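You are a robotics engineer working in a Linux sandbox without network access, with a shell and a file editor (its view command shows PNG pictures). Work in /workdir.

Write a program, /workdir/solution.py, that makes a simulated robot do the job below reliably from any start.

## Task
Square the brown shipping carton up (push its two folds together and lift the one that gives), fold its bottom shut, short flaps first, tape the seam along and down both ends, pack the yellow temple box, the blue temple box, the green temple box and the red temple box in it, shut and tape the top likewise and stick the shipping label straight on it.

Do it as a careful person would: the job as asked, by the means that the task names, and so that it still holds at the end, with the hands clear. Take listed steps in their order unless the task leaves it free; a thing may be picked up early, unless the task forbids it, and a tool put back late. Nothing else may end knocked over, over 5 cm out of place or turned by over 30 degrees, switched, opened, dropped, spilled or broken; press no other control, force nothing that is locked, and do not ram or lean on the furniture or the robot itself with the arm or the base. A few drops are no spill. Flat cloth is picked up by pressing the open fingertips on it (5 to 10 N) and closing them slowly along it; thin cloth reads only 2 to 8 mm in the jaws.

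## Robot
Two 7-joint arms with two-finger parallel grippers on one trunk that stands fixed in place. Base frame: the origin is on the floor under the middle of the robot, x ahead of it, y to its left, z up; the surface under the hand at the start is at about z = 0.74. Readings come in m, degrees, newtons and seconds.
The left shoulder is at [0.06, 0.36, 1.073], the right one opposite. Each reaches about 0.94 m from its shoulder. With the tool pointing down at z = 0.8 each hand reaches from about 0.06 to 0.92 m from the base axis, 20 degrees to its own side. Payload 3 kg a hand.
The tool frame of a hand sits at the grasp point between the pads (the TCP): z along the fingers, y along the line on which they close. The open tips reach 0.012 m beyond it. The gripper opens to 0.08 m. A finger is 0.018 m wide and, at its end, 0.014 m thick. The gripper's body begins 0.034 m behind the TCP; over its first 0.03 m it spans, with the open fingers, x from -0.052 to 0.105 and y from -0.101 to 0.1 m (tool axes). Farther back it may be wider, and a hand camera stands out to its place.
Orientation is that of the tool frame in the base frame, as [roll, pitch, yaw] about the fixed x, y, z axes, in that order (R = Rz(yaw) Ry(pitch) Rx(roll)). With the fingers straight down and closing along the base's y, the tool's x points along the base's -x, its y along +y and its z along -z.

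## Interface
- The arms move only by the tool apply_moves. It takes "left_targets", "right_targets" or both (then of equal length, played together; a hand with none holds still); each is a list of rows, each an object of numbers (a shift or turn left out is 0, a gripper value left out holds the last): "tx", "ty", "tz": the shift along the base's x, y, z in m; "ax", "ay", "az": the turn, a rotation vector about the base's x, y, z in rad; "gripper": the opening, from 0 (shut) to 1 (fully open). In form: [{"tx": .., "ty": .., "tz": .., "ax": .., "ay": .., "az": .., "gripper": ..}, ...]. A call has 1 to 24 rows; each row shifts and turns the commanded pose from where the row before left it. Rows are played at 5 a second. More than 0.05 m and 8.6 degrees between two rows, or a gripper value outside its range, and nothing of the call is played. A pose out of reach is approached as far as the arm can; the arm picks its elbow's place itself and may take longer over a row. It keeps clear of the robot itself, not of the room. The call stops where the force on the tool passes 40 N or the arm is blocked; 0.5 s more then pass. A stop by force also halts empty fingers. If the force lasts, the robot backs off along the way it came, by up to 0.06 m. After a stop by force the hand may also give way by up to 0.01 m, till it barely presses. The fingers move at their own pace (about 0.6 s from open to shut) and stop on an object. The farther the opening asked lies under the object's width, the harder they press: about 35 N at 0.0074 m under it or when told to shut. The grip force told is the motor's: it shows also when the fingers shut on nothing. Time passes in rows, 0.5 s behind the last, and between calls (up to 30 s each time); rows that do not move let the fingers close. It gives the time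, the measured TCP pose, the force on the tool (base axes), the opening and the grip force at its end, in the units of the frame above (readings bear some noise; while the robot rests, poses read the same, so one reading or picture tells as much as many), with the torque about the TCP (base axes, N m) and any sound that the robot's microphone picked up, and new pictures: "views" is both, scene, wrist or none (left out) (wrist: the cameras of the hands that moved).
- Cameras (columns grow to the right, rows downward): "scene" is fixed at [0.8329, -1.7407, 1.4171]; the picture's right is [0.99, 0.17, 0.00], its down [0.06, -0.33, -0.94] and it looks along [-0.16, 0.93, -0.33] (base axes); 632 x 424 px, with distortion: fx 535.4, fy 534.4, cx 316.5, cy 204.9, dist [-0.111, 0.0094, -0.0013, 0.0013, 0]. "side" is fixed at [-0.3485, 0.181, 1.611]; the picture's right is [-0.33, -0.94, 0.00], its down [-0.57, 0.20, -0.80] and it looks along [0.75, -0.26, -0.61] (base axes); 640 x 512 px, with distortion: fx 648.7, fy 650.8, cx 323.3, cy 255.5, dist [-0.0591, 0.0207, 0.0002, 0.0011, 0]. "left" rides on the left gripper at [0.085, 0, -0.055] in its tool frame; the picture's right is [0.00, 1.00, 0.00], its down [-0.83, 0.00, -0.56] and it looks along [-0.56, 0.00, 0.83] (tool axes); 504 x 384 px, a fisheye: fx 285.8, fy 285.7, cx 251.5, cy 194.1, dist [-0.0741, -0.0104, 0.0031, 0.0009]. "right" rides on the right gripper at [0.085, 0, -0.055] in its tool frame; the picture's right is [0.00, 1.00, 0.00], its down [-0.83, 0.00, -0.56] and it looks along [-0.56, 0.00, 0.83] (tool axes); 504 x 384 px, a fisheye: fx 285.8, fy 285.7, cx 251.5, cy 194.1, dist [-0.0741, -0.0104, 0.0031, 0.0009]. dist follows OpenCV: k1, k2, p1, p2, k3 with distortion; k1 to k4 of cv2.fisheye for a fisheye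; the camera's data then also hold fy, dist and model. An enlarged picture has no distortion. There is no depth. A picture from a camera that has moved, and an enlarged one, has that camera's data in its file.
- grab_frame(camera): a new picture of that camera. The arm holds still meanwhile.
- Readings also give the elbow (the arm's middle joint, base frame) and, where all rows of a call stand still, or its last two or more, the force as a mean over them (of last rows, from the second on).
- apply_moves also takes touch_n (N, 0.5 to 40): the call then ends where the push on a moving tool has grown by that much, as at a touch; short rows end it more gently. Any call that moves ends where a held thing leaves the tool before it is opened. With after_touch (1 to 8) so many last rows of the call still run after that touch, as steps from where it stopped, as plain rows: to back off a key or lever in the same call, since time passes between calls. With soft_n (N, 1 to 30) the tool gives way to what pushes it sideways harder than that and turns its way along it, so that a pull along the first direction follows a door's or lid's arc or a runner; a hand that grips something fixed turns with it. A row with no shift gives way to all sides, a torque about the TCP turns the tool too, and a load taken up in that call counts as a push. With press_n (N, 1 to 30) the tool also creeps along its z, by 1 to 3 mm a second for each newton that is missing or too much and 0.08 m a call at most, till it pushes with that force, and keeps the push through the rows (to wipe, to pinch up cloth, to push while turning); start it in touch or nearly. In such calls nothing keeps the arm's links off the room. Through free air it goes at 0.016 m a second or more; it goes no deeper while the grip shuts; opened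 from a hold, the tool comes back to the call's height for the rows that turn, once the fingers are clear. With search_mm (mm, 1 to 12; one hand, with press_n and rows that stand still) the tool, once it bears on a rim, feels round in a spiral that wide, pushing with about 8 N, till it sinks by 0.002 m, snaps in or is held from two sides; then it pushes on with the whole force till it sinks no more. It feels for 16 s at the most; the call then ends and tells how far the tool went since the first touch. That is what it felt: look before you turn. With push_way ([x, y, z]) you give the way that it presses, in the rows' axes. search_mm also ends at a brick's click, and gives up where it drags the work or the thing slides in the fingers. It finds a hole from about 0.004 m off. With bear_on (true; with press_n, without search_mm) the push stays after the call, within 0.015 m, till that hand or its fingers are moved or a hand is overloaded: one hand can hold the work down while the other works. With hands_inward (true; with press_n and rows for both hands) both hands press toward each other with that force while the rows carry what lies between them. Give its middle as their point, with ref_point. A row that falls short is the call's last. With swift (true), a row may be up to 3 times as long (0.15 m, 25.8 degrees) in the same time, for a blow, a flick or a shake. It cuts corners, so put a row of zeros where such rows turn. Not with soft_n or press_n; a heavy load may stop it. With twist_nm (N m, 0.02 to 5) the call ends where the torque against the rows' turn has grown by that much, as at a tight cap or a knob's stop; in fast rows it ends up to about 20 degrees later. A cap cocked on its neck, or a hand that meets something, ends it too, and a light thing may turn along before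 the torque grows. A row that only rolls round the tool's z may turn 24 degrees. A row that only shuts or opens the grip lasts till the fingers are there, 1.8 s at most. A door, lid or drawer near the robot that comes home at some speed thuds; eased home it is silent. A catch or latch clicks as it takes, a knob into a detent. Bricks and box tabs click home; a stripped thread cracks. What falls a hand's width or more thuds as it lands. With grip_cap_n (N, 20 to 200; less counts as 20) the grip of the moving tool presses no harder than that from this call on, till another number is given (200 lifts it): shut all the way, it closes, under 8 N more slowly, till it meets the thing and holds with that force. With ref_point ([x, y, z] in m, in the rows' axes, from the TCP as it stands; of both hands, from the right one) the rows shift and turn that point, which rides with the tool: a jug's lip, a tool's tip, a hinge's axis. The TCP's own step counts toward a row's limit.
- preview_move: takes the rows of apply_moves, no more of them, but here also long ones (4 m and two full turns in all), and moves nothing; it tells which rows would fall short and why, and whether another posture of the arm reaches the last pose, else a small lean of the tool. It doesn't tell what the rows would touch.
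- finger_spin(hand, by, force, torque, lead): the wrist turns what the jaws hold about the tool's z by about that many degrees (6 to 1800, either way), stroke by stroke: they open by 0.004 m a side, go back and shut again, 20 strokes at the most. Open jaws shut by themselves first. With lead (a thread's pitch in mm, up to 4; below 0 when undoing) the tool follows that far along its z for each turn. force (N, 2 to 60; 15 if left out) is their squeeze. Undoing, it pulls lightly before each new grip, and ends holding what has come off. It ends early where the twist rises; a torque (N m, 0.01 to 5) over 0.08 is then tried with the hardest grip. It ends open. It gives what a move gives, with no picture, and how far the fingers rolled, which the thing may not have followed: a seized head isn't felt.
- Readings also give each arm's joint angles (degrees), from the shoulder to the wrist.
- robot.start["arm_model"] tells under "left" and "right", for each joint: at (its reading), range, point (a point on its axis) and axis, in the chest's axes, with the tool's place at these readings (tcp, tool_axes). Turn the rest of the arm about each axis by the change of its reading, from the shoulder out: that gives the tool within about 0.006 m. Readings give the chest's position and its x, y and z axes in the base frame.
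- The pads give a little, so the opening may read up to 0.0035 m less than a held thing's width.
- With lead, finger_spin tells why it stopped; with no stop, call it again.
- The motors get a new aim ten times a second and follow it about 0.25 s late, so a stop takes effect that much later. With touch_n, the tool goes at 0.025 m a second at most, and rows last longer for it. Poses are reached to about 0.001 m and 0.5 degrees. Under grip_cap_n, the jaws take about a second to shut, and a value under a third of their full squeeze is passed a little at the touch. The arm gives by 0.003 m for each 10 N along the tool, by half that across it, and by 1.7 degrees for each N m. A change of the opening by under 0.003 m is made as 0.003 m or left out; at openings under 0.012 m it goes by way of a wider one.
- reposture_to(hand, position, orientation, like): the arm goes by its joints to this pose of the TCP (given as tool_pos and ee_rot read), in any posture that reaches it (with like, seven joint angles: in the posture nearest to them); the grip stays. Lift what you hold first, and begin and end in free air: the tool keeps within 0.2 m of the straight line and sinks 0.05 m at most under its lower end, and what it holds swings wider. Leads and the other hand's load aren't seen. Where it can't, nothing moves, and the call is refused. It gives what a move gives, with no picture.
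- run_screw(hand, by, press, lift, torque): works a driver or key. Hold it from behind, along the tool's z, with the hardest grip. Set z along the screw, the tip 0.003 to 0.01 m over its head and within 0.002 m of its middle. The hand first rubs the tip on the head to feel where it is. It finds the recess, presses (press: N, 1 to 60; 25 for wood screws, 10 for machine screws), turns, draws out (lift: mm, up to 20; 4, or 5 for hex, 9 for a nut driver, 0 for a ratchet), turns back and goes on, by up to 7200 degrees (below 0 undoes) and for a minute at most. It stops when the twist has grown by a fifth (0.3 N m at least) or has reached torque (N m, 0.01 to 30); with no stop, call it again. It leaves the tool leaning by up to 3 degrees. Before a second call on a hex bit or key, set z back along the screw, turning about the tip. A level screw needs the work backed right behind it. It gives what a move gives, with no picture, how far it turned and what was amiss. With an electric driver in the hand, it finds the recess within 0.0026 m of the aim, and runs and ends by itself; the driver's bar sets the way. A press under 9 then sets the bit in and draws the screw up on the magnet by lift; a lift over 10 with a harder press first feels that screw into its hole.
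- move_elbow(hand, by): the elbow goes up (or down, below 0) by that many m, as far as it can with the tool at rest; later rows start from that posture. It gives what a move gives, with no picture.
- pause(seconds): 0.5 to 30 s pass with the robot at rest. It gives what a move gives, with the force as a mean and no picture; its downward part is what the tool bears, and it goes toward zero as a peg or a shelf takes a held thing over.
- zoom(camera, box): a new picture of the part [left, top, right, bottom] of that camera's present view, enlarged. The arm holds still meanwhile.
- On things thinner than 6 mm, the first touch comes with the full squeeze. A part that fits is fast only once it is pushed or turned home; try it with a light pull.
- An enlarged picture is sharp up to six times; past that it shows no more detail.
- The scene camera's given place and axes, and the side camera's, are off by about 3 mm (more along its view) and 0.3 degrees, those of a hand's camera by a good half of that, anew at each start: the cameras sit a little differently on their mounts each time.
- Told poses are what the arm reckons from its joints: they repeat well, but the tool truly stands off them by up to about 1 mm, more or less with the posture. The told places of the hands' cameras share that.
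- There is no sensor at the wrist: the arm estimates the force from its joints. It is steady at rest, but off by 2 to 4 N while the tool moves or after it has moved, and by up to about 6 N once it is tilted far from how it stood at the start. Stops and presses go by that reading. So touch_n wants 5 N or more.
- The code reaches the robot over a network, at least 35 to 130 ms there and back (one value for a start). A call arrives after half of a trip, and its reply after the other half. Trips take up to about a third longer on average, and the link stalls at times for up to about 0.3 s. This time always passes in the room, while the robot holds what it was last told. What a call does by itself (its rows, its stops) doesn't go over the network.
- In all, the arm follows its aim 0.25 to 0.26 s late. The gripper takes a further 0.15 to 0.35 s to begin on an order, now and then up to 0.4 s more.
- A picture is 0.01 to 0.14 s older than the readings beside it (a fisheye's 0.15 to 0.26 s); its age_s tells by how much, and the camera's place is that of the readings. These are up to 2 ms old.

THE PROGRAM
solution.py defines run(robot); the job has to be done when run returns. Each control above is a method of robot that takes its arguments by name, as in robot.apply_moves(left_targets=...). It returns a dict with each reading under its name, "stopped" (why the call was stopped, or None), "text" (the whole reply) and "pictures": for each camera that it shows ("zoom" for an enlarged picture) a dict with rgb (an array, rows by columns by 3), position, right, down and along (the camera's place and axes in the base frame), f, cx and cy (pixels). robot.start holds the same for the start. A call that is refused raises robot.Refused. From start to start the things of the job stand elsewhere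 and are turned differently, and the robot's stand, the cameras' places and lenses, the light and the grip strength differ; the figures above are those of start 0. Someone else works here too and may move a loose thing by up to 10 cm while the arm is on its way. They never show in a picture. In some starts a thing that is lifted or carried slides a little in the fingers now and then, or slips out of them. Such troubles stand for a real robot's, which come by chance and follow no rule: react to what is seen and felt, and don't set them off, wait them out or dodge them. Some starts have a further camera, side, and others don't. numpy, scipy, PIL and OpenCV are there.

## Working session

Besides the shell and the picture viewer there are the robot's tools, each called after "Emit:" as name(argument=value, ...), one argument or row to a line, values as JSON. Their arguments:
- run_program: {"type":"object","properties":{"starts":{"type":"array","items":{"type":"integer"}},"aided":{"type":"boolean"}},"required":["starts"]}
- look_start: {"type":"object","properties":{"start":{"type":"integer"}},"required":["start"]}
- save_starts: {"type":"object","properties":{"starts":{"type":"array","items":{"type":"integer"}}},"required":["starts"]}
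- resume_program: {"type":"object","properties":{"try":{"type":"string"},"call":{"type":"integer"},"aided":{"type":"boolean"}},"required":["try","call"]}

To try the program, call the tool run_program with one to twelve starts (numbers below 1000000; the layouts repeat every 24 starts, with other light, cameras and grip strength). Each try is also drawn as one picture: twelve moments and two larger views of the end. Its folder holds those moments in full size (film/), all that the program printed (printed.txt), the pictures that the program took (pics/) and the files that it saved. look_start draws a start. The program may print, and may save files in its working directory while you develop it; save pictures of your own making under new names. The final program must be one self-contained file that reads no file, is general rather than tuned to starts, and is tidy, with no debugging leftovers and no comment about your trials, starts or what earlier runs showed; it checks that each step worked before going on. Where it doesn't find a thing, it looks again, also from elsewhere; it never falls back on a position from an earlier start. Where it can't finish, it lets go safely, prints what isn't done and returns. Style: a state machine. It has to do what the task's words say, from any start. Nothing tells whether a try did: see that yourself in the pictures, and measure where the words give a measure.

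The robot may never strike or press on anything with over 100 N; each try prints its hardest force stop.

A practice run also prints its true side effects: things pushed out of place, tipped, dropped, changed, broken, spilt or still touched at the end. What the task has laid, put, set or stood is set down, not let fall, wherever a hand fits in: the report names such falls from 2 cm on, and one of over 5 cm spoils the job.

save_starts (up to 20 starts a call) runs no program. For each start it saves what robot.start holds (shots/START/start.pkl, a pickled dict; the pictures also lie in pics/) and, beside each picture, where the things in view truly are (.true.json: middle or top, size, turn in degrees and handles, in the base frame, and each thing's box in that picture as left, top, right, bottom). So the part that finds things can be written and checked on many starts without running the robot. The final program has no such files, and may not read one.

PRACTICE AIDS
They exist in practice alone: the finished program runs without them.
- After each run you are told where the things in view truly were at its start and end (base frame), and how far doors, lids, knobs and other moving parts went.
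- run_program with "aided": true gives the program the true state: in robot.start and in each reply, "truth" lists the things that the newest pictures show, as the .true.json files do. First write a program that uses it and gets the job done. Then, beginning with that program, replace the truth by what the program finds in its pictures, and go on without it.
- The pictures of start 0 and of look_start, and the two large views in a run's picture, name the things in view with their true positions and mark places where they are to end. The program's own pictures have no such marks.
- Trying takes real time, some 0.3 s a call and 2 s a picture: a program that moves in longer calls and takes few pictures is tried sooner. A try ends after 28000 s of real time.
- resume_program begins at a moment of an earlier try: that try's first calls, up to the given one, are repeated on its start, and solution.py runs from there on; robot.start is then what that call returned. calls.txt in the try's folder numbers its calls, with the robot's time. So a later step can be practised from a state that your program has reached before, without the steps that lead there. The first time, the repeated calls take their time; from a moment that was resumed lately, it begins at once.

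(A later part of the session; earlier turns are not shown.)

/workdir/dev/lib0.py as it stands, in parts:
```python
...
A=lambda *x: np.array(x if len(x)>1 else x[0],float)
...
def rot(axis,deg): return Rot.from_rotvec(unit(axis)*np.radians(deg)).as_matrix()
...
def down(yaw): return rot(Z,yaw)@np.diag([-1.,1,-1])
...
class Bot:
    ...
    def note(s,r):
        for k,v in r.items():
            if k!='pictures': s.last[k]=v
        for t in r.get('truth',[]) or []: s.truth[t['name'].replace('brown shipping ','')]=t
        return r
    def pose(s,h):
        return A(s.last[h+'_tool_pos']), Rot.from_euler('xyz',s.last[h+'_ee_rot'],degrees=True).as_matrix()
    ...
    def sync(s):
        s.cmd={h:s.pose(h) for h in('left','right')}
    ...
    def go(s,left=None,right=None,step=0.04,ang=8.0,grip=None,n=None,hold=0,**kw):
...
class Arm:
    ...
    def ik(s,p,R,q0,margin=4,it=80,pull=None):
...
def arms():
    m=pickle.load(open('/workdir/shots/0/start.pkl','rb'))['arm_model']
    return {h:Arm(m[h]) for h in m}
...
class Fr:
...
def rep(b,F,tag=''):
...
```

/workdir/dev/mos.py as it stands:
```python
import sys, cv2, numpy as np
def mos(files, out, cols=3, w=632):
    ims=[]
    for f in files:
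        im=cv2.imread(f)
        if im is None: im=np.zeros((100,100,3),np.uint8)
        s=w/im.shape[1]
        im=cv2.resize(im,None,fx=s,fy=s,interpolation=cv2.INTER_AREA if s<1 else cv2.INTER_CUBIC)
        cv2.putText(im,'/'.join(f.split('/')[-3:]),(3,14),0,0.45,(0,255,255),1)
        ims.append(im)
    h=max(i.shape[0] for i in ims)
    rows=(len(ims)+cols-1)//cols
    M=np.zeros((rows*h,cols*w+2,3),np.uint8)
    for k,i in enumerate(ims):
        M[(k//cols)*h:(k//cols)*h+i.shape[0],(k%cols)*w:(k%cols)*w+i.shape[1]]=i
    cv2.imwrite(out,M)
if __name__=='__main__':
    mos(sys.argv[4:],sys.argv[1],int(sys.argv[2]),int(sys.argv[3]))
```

Emit:
run_program(
  starts=[3],
  aided=true,
)

```text
start 3: the program ran to its end; ended at 26 s after 14 calls; force stops 4, the hardest at 48 N; side effects: ship carton right is still touched; ship carton left is still touched; picture: runs/010_start3/film.png
truly, at the start (base frame, m): brown shipping carton middle [0.645, -0.168, 0.742], turned -45.0 degrees; yellow temple box middle [0.457, -0.094, 0.757], turned 47.0 degrees; brown shipping carton inside top [0.613, -0.2, 0.828], turned -45.0 degrees; blue temple box middle [0.401, -0.038, 0.757], turned 43.0 degrees; green temple box middle [0.564, 0.012, 0.757], turned 46.0 degrees; red temple box middle [0.507, 0.068, 0.757], turned 43.0 degrees; shipping label middle [0.634, 0.139, 0.815], turned -45.0 degrees; label feeder middle [0.653, 0.158, 0.777], turned -45.0 degrees; brown shipping carton left bottom flap middle [0.556, -0.207, 0.749], turned to 0.0 degrees (shut 90.0, open 0.0); brown shipping carton front bottom flap middle [0.578, -0.235, 0.742], turned to 0.0 degrees (shut 90.0, open 0.0); brown shipping carton left wall middle [0.62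, -0.144, 0.749], turned to 2.0 degrees (shut 90.0, open 0.0); brown shipping carton back bottom flap middle [0.699, -0.355, 0.752], turned to 0.0 degrees (shut 90.0, open 0.0); brown shipping carton left top flap middle [0.684, -0.08, 0.749], turned to 0.0 degrees (shut 90.0, open 0.0); brown shipping carton front top flap middle [0.711, -0.102, 0.742], turned to 0.0 degrees (shut 90.0, open 0.0); brown shipping carton right bottom flap middle [0.726, -0.377, 0.745], turned to -0.0 degrees (shut 90.0, open 0.0); brown shipping carton back wall middle [0.765, -0.289, 0.752], turned to 178.0 degrees (shut 90.0, open 0.0)
truly, at the end (base frame, m): brown shipping carton middle [0.643, -0.163, 0.742], turned -45.0 degrees; yellow temple box middle [0.454, -0.092, 0.757], turned 50.0 degrees; brown shipping carton inside top [0.612, -0.195, 0.828], turned -45.0 degrees; blue temple box middle [0.401, -0.038, 0.757], turned 43.0 degrees; green temple box middle [0.56, 0.016, 0.757], turned 41.0 degrees; red temple box middle [0.507, 0.068, 0.757], turned 43.0 degrees; shipping label middle [0.634, 0.139, 0.815], turned -45.0 degrees; brown shipping carton left wall middle [0.561, -0.081, 0.829], turned to 86.2 degrees (shut 90.0, open 0.0); brown shipping carton right wall middle [0.734, -0.253, 0.828], turned to 86.2 degrees (shut 90.0, open 0.0); brown shipping carton left bottom flap middle [0.497, -0.145, 0.829], turned to 0.0 degrees (shut 90.0, open 0.0); brown shipping carton right bottom flap middle [0.67, -0.317, 0.828], turned to -0.0 degrees (shut 90.0, open 0.0); brown shipping carton right top flap middle [0.797, -0.189, 0.828], turned to -0.0 degrees (shut 90.0, open 0.0); brown shipping carton left top flap middle [0.624, -0.017, 0.829], turned to 0.0 degrees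 (shut 90.0, open 0.0); brown shipping carton back wall middle [0.651, -0.171, 0.915], turned to 93.8 degrees (shut 90.0, open 0.0); brown shipping carton back bottom flap middle [0.585, -0.238, 0.915], turned to 0.0 degrees (shut 90.0, open 0.0); brown shipping carton back top flap middle [0.717, -0.104, 0.915], turned to 0.0 degrees (shut 90.0, open 0.0)
truly, parts that move: brown shipping carton left bottom flap turns from 90 (shut) to 0 (open) degrees: 0 at the start, 0 to 0 on the way, 0 at the end; brown shipping carton front bottom flap turns from 90 (shut) to 0 (open) degrees: 0 at the start, 0 to 0.1 on the way, 0.1 at the end; brown shipping carton left wall turns from 90 (shut) to 0 (open) degrees: 2 at the start, 2 to 86.5 on the way, 86.2 at the end; brown shipping carton back bottom flap turns from 90 (shut) to 0 (open) degrees: 0 at the start, 0 to 0 on the way, 0 at the end; brown shipping carton left top flap turns from 90 (shut) to 0 (open) degrees: 0 at the start, 0 to 0 on the way, 0 at the end; brown shipping carton front top flap turns from 90 (shut) to 0 (open) degrees: 0 at the start, 0 to 0 on the way, 0 at the end; brown shipping carton right bottom flap turns from 90 (shut) to 0 (open) degrees: -0 at the start, -0 to -0 on the way, -0 at the end; brown shipping carton back wall turns from 90 (shut) to 0 (open) degrees: 178 at the start, 93.5 to 178 on the way, 93.8 at the end
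was asked; the commanded pose now lies on the row's line, as far along as the tool got
45 t=13.0 C[-0.004 -0.001  0.002] yaw0 tilt0 babof=0 baw=135 fbof=0 lbof=0 ltf=0 lw=45 rbof=-0 rtf=-0 rw=45 | l[-0.137 -0.01   0.014] F[-6. -1. -0.] w0| r[ 0.251 -0.007  0.132] F[ 6. -0.  2.] w0
60 t=14.4 C[-0.002  0.001  0.002] yaw0 tilt0 babof=0 baw=120 fbof=0 lbof=0 ltf=0 lw=60 rbof=-0 rtf=-0 rw=60 | l[-0.137 -0.01   0.014] F[-5. -1. -1.] w0| r[ 0.219 -0.001  0.145] F[ 6. -0.  5.] w0
70 t=16.0 C[-0.003 -0.     0.002] yaw0 tilt0 babof=0 baw=116 fbof=0 lbof=0 ltf=0 lw=64 rbof=-0 rtf=-0 rw=64 | l[-0.137 -0.01   0.014] F[-7. -0. -1.] w0| r[ 0.208 -0.     0.15 ] F[16. -1. 29.] w0
76 t=17.2 C[-0.004  0.001  0.002] yaw0 tilt0 babof=0 baw=112 fbof=0 lbof=0 ltf=0 lw=68 rbof=-0 rtf=-0 rw=68 | l[-0.138 -0.01   0.014] F[-7. -0. -1.] w0| r[ 0.197 -0.001  0.154] F[15. -2. 30.] w0
83 t=18.3 C[-0.004  0.001  0.002] yaw0 tilt0 babof=0 baw=107 fbof=0 lbof=0 ltf=0 lw=73 rbof=-0 rtf=-0 rw=73 | l[-0.139 -0.01   0.015] F[-14.  -1.  -1.] w0| r[ 0.185 -0.001  0.158] F[17. -4. 33.] w0
90 t=19.8 C[-0.005  0.001  0.002] yaw0 tilt0 babof=0 baw=105 fbof=0 lbof=0 ltf=0 lw=75 rbof=-0 rtf=-0 rw=75 | l[-0.142 -0.01   0.015] F[-5. -3.  2.] w0| r[ 0.175 -0.     0.162] F[ 4. -1.  2.] w0 STOP stopped in row 3 (right hand): the force on the tool passed its limit at 40 N (the readings are from after the stop); the commanded pose is now the measured one
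97 t=22.1 C[-0.006  0.001  0.002] yaw0 tilt0 babof=0 baw=100 fbof=0 lbof=0 ltf=0 lw=80 rbof=-0 rtf=-0 rw=80 | l[-0.147 -0.009  0.015] F[-6. -0.  2.] w0| r[0.162 0.    0.165] F[ 5. -1.  4.] w0 STOP stopped in row 8 (right hand): the force on the tool passed its limit at 44 N (the readings are from after the stop); the commanded pose is now the measured one
104 t=24.1 C[-0.006  0.001  0.002] yaw0 tilt0 babof=0 baw=97 fbof=0 lbof=0 ltf=0 lw=83 rbof=-0 rtf=-0 rw=83 | l[-0.149 -0.008  0.015] F[-6.  1.  1.] w0| r[0.153 0.    0.166] F[ 5. -0.  5.] w0 STOP stopped in row 8 (right hand): the force on the tool passed its limit at 45 N (the readings are from after the stop); the commanded pose is now the measured one
111 t=26.1 C[-0.005  0.002  0.002] yaw0 tilt0 babof=0 batf=0 baw=94 lbof=0 ltf=0 lw=86 rbof=-0 rtf=-0 rw=86 | l[-0.153 -0.008  0.015] F[-3. -0.  2.] w0| r[0.143 0.    0.168] F[ 3. -2.  6.] w0 STOP stopped in row 7 (right hand): the force on the tool passed its limit at 48 N (the readings are from after the stop); the commanded pose is now the measured one
```

```bash
cd /workdir; d=$(ls -d runs/* | tail -1); python3 dev/mos.py dev/m.png 4 474 $(ls $d/pics/*.png | grep -v /000); cat $d/calls.txt | tail -3
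```

```text
12 24.1 s apply_moves
13 26.1 s apply_moves
14 26.2 s grab_frame
```

View /workdir/dev/m.png

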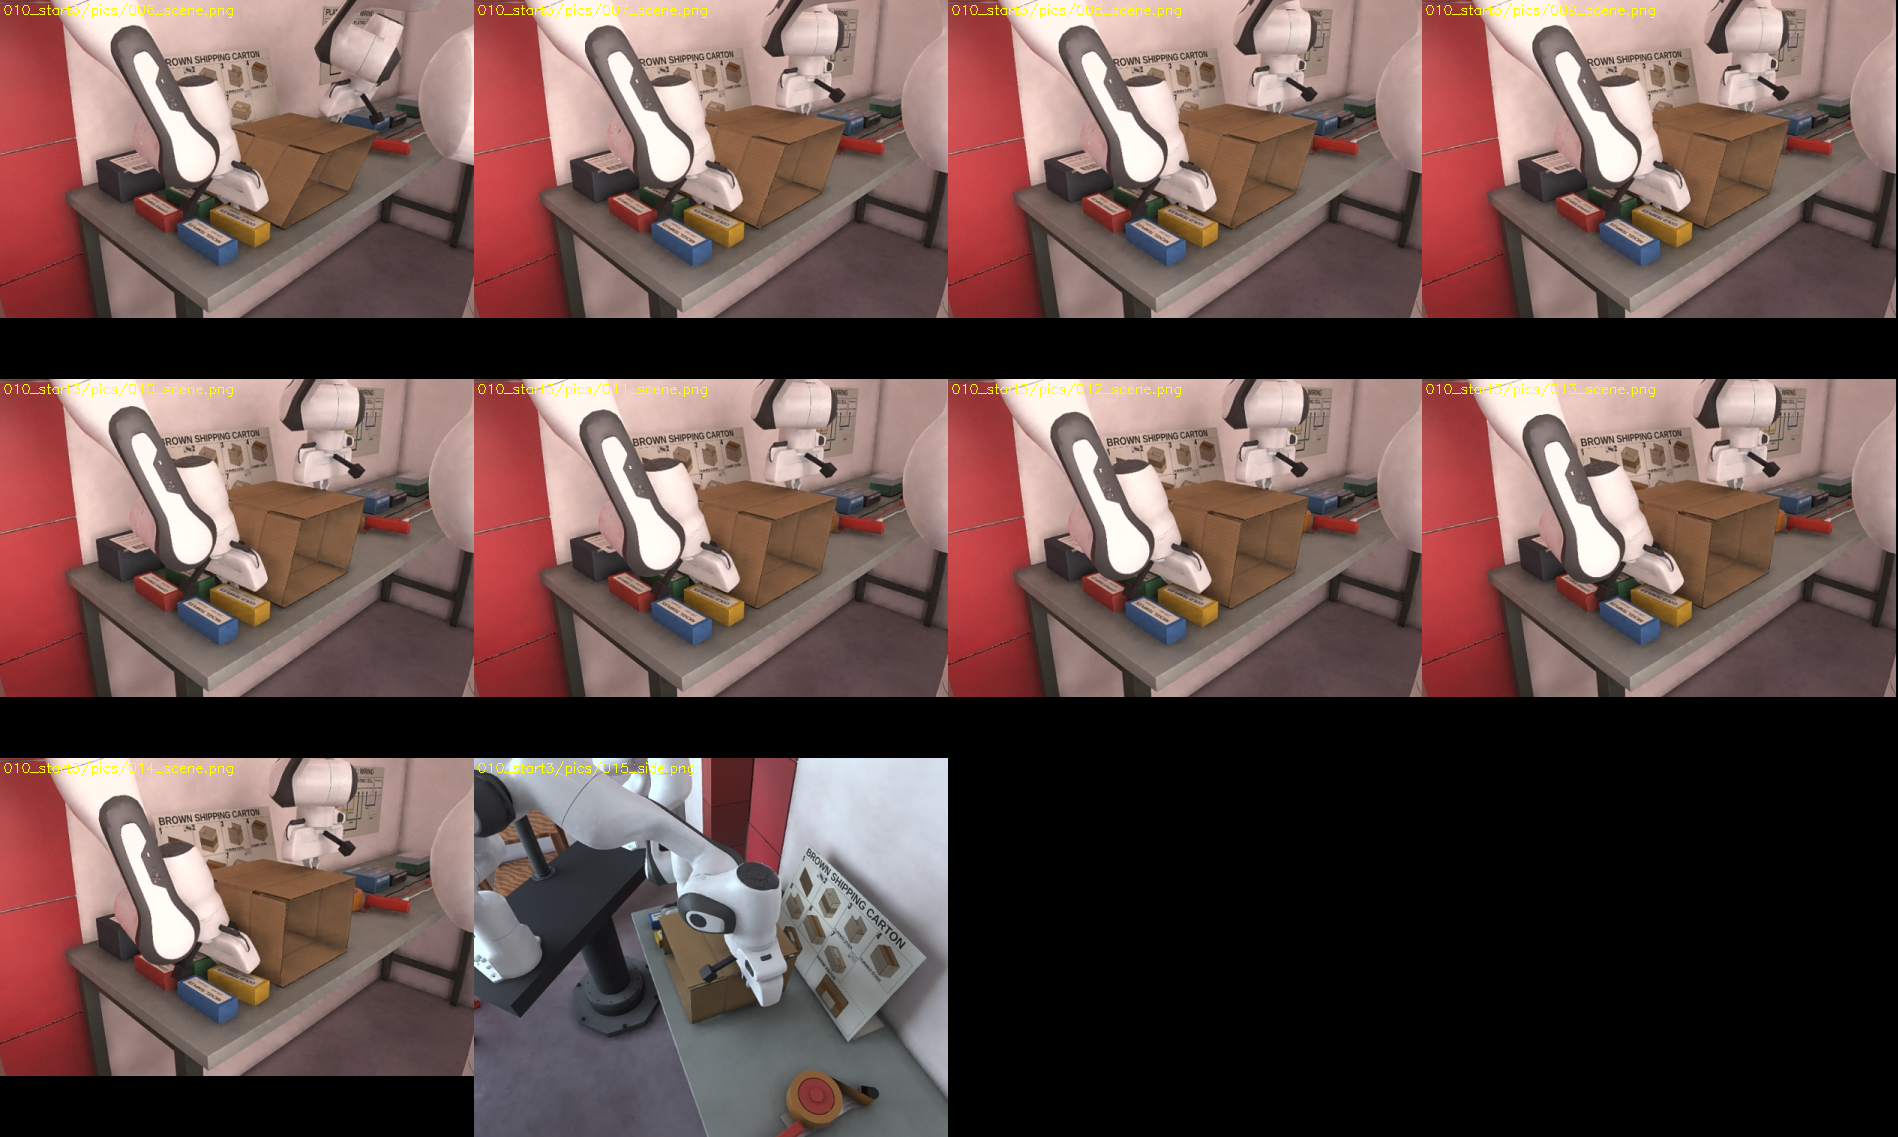

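```bash
cd /workdir; cat > solution.py <<'E'
import sys; sys.path.insert(0,'/workdir/dev')
from lib0 import *
def run(robot):
    b=Bot(robot)
    F=Fr((0.645,-0.168,0.74),-45)
    rep(b,F)
    p0=b.cmd['right'][0]
    def arc(a): 
        t=np.radians(a); t0=np.radians(86)
        return p0+0.17*((np.cos(t)-np.cos(t0))*F.u+(np.sin(t)-np.sin(t0))*Z)
    r=b.go(right=(p0,None),hold=8,press_n=16,push_way=[0,0,-1],bear_on=True); rep(b,F,'press'); print(r['text'].split('\n')[-3:])
    b.sync()
    b.go(left=(F(-0.18,-0.01,0.10),None),step=0.01); b.go(left=(F(-0.36,-0.01,0.2),None),views='scene'); rep(b,F,'left off')
    prev=86
    for a in (95,105,115,125,135,142):
        d=arc(a)-arc(prev); prev=a
        b.cmd['right']=(b.pose('right')[0],b.cmd['right'][1])
        b.go(right=(b.cmd['right'][0]+d,None),step=0.004,press_n=16 if a<=105 else 10,push_way=[0,0,-1],bear_on=True,views='scene'); rep(b,F,a)
    b.sync()
    b.go(right=(b.cmd['right'][0]+Z*0.08+F.u*0.14,None),step=0.01,views='scene'); rep(b,F,'off')
    b.go(right=(b.cmd['right'][0]+Z*0.08+F.u*0.05,None),step=0.02,views='scene'); rep(b,F,'off')
    b.note(robot.pause(seconds=20)); rep(b,F,'wait')
E
```

```text
(no output)
```

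Emit:
resume_program(
  try="010_start3",
  call=13,
  aided=true,
)

```text
start 3: the program ran to its end; ended at 73 s after 12 calls; force stops 4, the hardest at 48 N; side effects: none; picture: runs/011_start3/film.png
truly, at the start (base frame, m): brown shipping carton middle [0.645, -0.168, 0.742], turned -45.0 degrees; yellow temple box middle [0.457, -0.094, 0.757], turned 47.0 degrees; brown shipping carton inside top [0.613, -0.2, 0.828], turned -45.0 degrees; blue temple box middle [0.401, -0.038, 0.757], turned 43.0 degrees; green temple box middle [0.564, 0.012, 0.757], turned 46.0 degrees; red temple box middle [0.507, 0.068, 0.757], turned 43.0 degrees; shipping label middle [0.634, 0.139, 0.815], turned -45.0 degrees; label feeder middle [0.653, 0.158, 0.777], turned -45.0 degrees; brown shipping carton left bottom flap middle [0.556, -0.207, 0.749], turned to 0.0 degrees (shut 90.0, open 0.0); brown shipping carton front bottom flap middle [0.578, -0.235, 0.742], turned to 0.0 degrees (shut 90.0, open 0.0); brown shipping carton left wall middle [0.62, -0.144, 0.749], turned to 2.0 degrees (shut 90.0, open 0.0); brown shipping carton back bottom flap middle [0.699, -0.355, 0.752], turned to 0.0 degrees (shut 90.0, open 0.0); brown shipping carton left top flap middle [0.684, -0.08, 0.749], turned to 0.0 degrees (shut 90.0, open 0.0); brown shipping carton front top flap middle [0.711, -0.102, 0.742], turned to 0.0 degrees (shut 90.0, open 0.0); brown shipping carton right bottom flap middle [0.726, -0.377, 0.745], turned to -0.0 degrees (shut 90.0, open 0.0); brown shipping carton back wall middle [0.765, -0.289, 0.752], turned to 178.0 degrees (shut 90.0, open 0.0)
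truly, at the end (base frame, m): brown shipping carton middle [0.615, -0.134, 0.742], turned -44.0 degrees; yellow temple box middle [0.434, -0.072, 0.757], turned 51.0 degrees; brown shipping carton inside top [0.584, -0.166, 0.828], turned -44.0 degrees; blue temple box middle [0.4, -0.037, 0.757], turned 44.0 degrees; green temple box middle [0.539, 0.038, 0.757], turned 42.0 degrees; red temple box middle [0.507, 0.068, 0.757], turned 43.0 degrees; shipping label middle [0.634, 0.139, 0.815], turned -45.0 degrees; brown shipping carton right wall middle [0.705, -0.222, 0.828], turned to 86.8 degrees (shut 90.0, open 0.0); brown shipping carton right bottom flap middle [0.642, -0.286, 0.828], turned to -0.0 degrees (shut 90.0, open 0.0); brown shipping carton right top flap middle [0.769, -0.158, 0.828], turned to -0.0 degrees (shut 90.0, open 0.0); brown shipping carton left wall middle [0.532, -0.052, 0.829], turned to 86.8 degrees (shut 90.0, open 0.0); brown shipping carton back wall middle [0.622, -0.14, 0.915], turned to 93.2 degrees (shut 90.0, open 0.0); brown shipping carton left bottom flap middle [0.469, -0.116, 0.829], turned to 1.3 degrees (shut 90.0, open 0.0); brown shipping carton left top flap middle [0.595, 0.012, 0.829], turned to 1.3 degrees (shut 90.0, open 0.0); brown shipping carton back bottom flap middle [0.556, -0.207, 0.916], turned to -1.3 degrees (shut 90.0, open 0.0); brown shipping carton back top flap middle [0.688, -0.073, 0.916], turned to -0.4 degrees (shut 90.0, open 0.0)
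truly, parts that move: brown shipping carton left bottom flap turns from 90 (shut) to 0 (open) degrees: 0 at the start, 0 to 1.3 on the way, 1.3 at the end; brown shipping carton front bottom flap turns from 90 (shut) to 0 (open) degrees: 0 at the start, 0 to 0.1 on the way, 0.1 at the end; brown shipping carton left wall turns from 90 (shut) to 0 (open) degrees: 2 at the start, 2 to 135 on the way, 86.8 at the end; brown shipping carton back bottom flap turns from 90 (shut) to 0 (open) degrees: 0 at the start, -1.3 to 0 on the way, -1.3 at the end; brown shipping carton left top flap turns from 90 (shut) to 0 (open) degrees: 0 at the start, 0 to 1.3 on the way, 1.3 at the end; brown shipping carton front top flap turns from 90 (shut) to 0 (open) degrees: 0 at the start, 0 to 0.2 on the way, 0.2 at the end; brown shipping carton right bottom flap turns from 90 (shut) to 0 (open) degrees: -0 at the start, -0 to -0 on the way, -0 at the end; brown shipping carton back wall turns from 90 (shut) to 0 (open) degrees: 178 at the start, 45 to 178 on the way, 93.2 at the end
001 0.168] F[ 3. -2.  6.] w0 STOP stopped in row 7 (right hand): the force on the tool passed its limit at 48 N (the readings are from after the stop); the commanded pose is now the measured one
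press t=28.6 C[-0.005  0.002  0.002] yaw0 tilt0 babof=0 batf=0 baw=94 lbof=0 ltf=0 lw=86 rbof=-0 rtf=-0 rw=86 | l[-0.152 -0.008  0.015] F[-1.  1.  1.] w0| r[0.144 0.001 0.168] F[ 4. -3. 16.] w0
['chest position: [-0.0003, 0.0001, 1.0731]', 'chest axes: [[1.0, 0.0, 0.0004], [0.0, 1.0, -0.0001], [-0.0004, 0.0001, 1.0]]', 'stops so far: 4, the hardest at 48 N']
left off t=32.9 C[-0.005  0.002  0.002] yaw0 tilt0 babof=0 batf=0 baw=94 fbof=0 ftf=0 lw=86 rbof=-0 rtf=-0 rw=86 | l[-0.36  -0.011  0.2  ] F[ 0.  1. -2.] w0| r[0.145 0.001 0.168] F[ 2. -3. 16.] w0
95 t=34.9 C[-0.03   0.003  0.002] yaw0 tilt0 babof=0 batf=0 baw=90 fbof=0 ftf=0 lw=90 rbof=-0 rtf=-0 rw=90 | l[-0.36  -0.011  0.2  ] F[ 0.  1. -2.] w0| r[0.116 0.    0.159] F[ 2. -2.  5.] w0
105 t=37.1 C[-0.043  0.004  0.002] yaw0 tilt0 babof=0 batf=0 baw=83 fbof=0 ftf=0 lw=97 rbof=-0 rtf=-0 rw=97 | l[-0.36  -0.011  0.2  ] F[ 0.  1. -2.] w0| r[0.087 0.001 0.142] F[ 2. -3. 14.] w0
115 t=39.3 C[-0.037  0.004  0.002] yaw0 tilt0 babof=0 batf=0 baw=70 fbof=0 ftf=0 lw=110 rbof=-0 rtf=-0 rw=110 | l[-0.36  -0.011  0.2  ] F[ 0.  1. -2.] w0| r[0.058 0.001 0.134] F[1. 1. 6.] w0
125 t=41.5 C[-0.027  0.003  0.004] yaw0 tilt1 babof=-0 batf=0 baw=49 fbof=0 ftf=0 lw=131 rbof=-0 rtf=-0 rw=131 | l[-0.36  -0.011  0.2  ] F[ 0.  1. -2.] w0| r[0.033 0.    0.111] F[ 1. -1.  2.] w0
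135 t=43.7 C[-0.04   0.004  0.005] yaw0 tilt1 babof=-1 batf=-0 baw=45 fbof=0 ftf=0 lw=135 rbof=-0 rtf=-0 rw=135 | l[-0.36  -0.011  0.2  ] F[ 1.  1. -1.] w0| r[0.013 0.002 0.104] F[ 7. -2. 16.] w0
142 t=45.5 C[-0.052  0.005  0.005] yaw0 tilt1 babof=-1 batf=-0 baw=45 fbof=0 ftf=0 lw=135 rbof=-0 rtf=-0 rw=135 | l[-0.36  -0.011  0.2  ] F[ 0.  1. -1.] w0| r[-0.     0.002  0.104] F[ 9.  0. 14.] w0
off t=50.3 C[-0.045  0.003  0.002] yaw1 tilt0 babof=-1 batf=-0 baw=93 lbof=1 ltf=1 lw=87 rbof=-0 rtf=-0 rw=87 | l[-0.36  -0.011  0.2  ] F[ 0.  1. -1.] w0| r[0.135 0.001 0.175] F[ 0. -1.  1.] w0
off t=51.9 C[-0.045  0.003  0.002] yaw1 tilt0 babof=-1 batf=-0 baw=93 lbof=1 ltf=1 lw=87 rbof=-0 rtf=-0 rw=87 | l[-0.359 -0.011  0.2  ] F[ 0.  1. -1.] w0| r[0.185 0.001 0.255] F[-0.  1. -0.] w0
wait t=72.5 C[-0.045  0.003  0.002] yaw1 tilt0 babof=-1 batf=-0 baw=93 lbof=1 ltf=1 lw=87 rbof=-0 rtf=-0 rw=87 | l[-0.36  -0.011  0.2  ] F[ 0.  1. -1.] w0| r[0.185 0.001 0.255] F[-1.  1.  0.] w0
```

```bash
cd /workdir
cat > /tmp/t.py <<'E'
import sys; sys.path.insert(0,'/workdir/dev')
from lib0 import *
a=arms()['right']
S=A(0.06,-0.36,0)
def ok(p,R):
    for q0 in ([-10,55,0,70,0,40,0],[-20,60,20,60,40,50,-90],[-20,60,20,60,-40,50,100],[0,60,-20,60,-60,60,-150]):
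        q,e=a.ik(p,R,q0,it=60)
        if e<1e-3 and q[3]>33: return q
    return None
rd=A(np.cos(np.radians(-11)),np.sin(np.radians(-11)),0)
for hy in (55,30,10):
  for pit in (0,20,35,50):
    o=f'handle yaw {hy} pitch {pit}:'
    for cam in (0,180):
      av=rot(Z,hy)@A(1,0,0); bv=np.cross(av,Z)
      R=rot(bv,pit)@down(hy+cam)
      lo,hi=0.7,0.92; qq=None
      for _ in range(6):
        m=(lo+hi)/2; q=ok(S+rd*m+Z*0.769,R)
        if q is None: hi=m
        else: lo=m; qq=q
      o+=f'  cam{cam} r={lo:.3f} {None if qq is None else qq.round()}'
    print(o)
E
python3 /tmp/t.py
```

```text
handle yaw 55 pitch 0:  cam0 r=0.800 [-15.  80.  11.  33. -12.  67. -63.]  cam180 r=0.800 [-12.  79.   4.  34.  -4.  67. 115.]
handle yaw 55 pitch 20:  cam0 r=0.820 [-23.  81.  23.  37.  -5.  58. -73.]  cam180 r=0.820 [-12.  80.  -6.  36.  29.  60.  98.]
handle yaw 55 pitch 35:  cam0 r=0.831 [-29.  86.  35.  35.  -1.  55. -82.]  cam180 r=0.831 [-31.  87.  41.  35.  -7.  55. 100.]
handle yaw 55 pitch 50:  cam0 r=0.834 [-34.  92.  49.  33.   1.  55. -91.]  cam180 r=0.834 [-34.  92.  50.  33.  -0.  55.  89.]
handle yaw 30 pitch 0:  cam0 r=0.800 [-13.  80.   7.  33.  -8.  67. -39.]  cam180 r=0.793 [ -34.   93.   76.   40.  -81.   79. -205.]
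handle yaw 30 pitch 20:  cam0 r=0.841 [-20.  80.  17.  39.  -2.  48. -48.]  cam180 r=0.838 [  6.  88. -55.  39.  80.  61. 115.]
handle yaw 30 pitch 35:  cam0 r=0.865 [-24.  86.  28.  35.   1.  39. -58.]  cam180 r=0.865 [-17.  84.   8.  34.  27.  41. 115.]
handle yaw 30 pitch 50:  cam0 r=0.875 [-31.  92.  47.  38.  -1.  29. -71.]  cam180 r=0.875 [-18.  86.  12.  35.  48.  35.  95.]
handle yaw 10 pitch 0:  cam0 r=0.800 [-12.  79.   4.  34.  -4.  67. -20.]  cam180 r=0.796 [ -18.   77.   17.   39.  -18.   65. -196.]
handle yaw 10 pitch 20:  cam0 r=0.851 [-16.  80.   9.  39.  -1.  43. -25.]  cam180 r=0.851 [ -22.   82.   26.   38.  -22.   44. -199.]
handle yaw 10 pitch 35:  cam0 r=0.879 [-19.  85.  17.  37.   1.  28. -33.]  cam180 r=0.879 [ -26.   89.   37.   35.  -27.   30. -203.]
handle yaw 10 pitch 50:  cam0 r=0.889 [-25.  91.  36.  38.  -4.  12. -45.]  cam180 r=0.889 [-12.  88.   6.  33.  48.  17. 115.]
```

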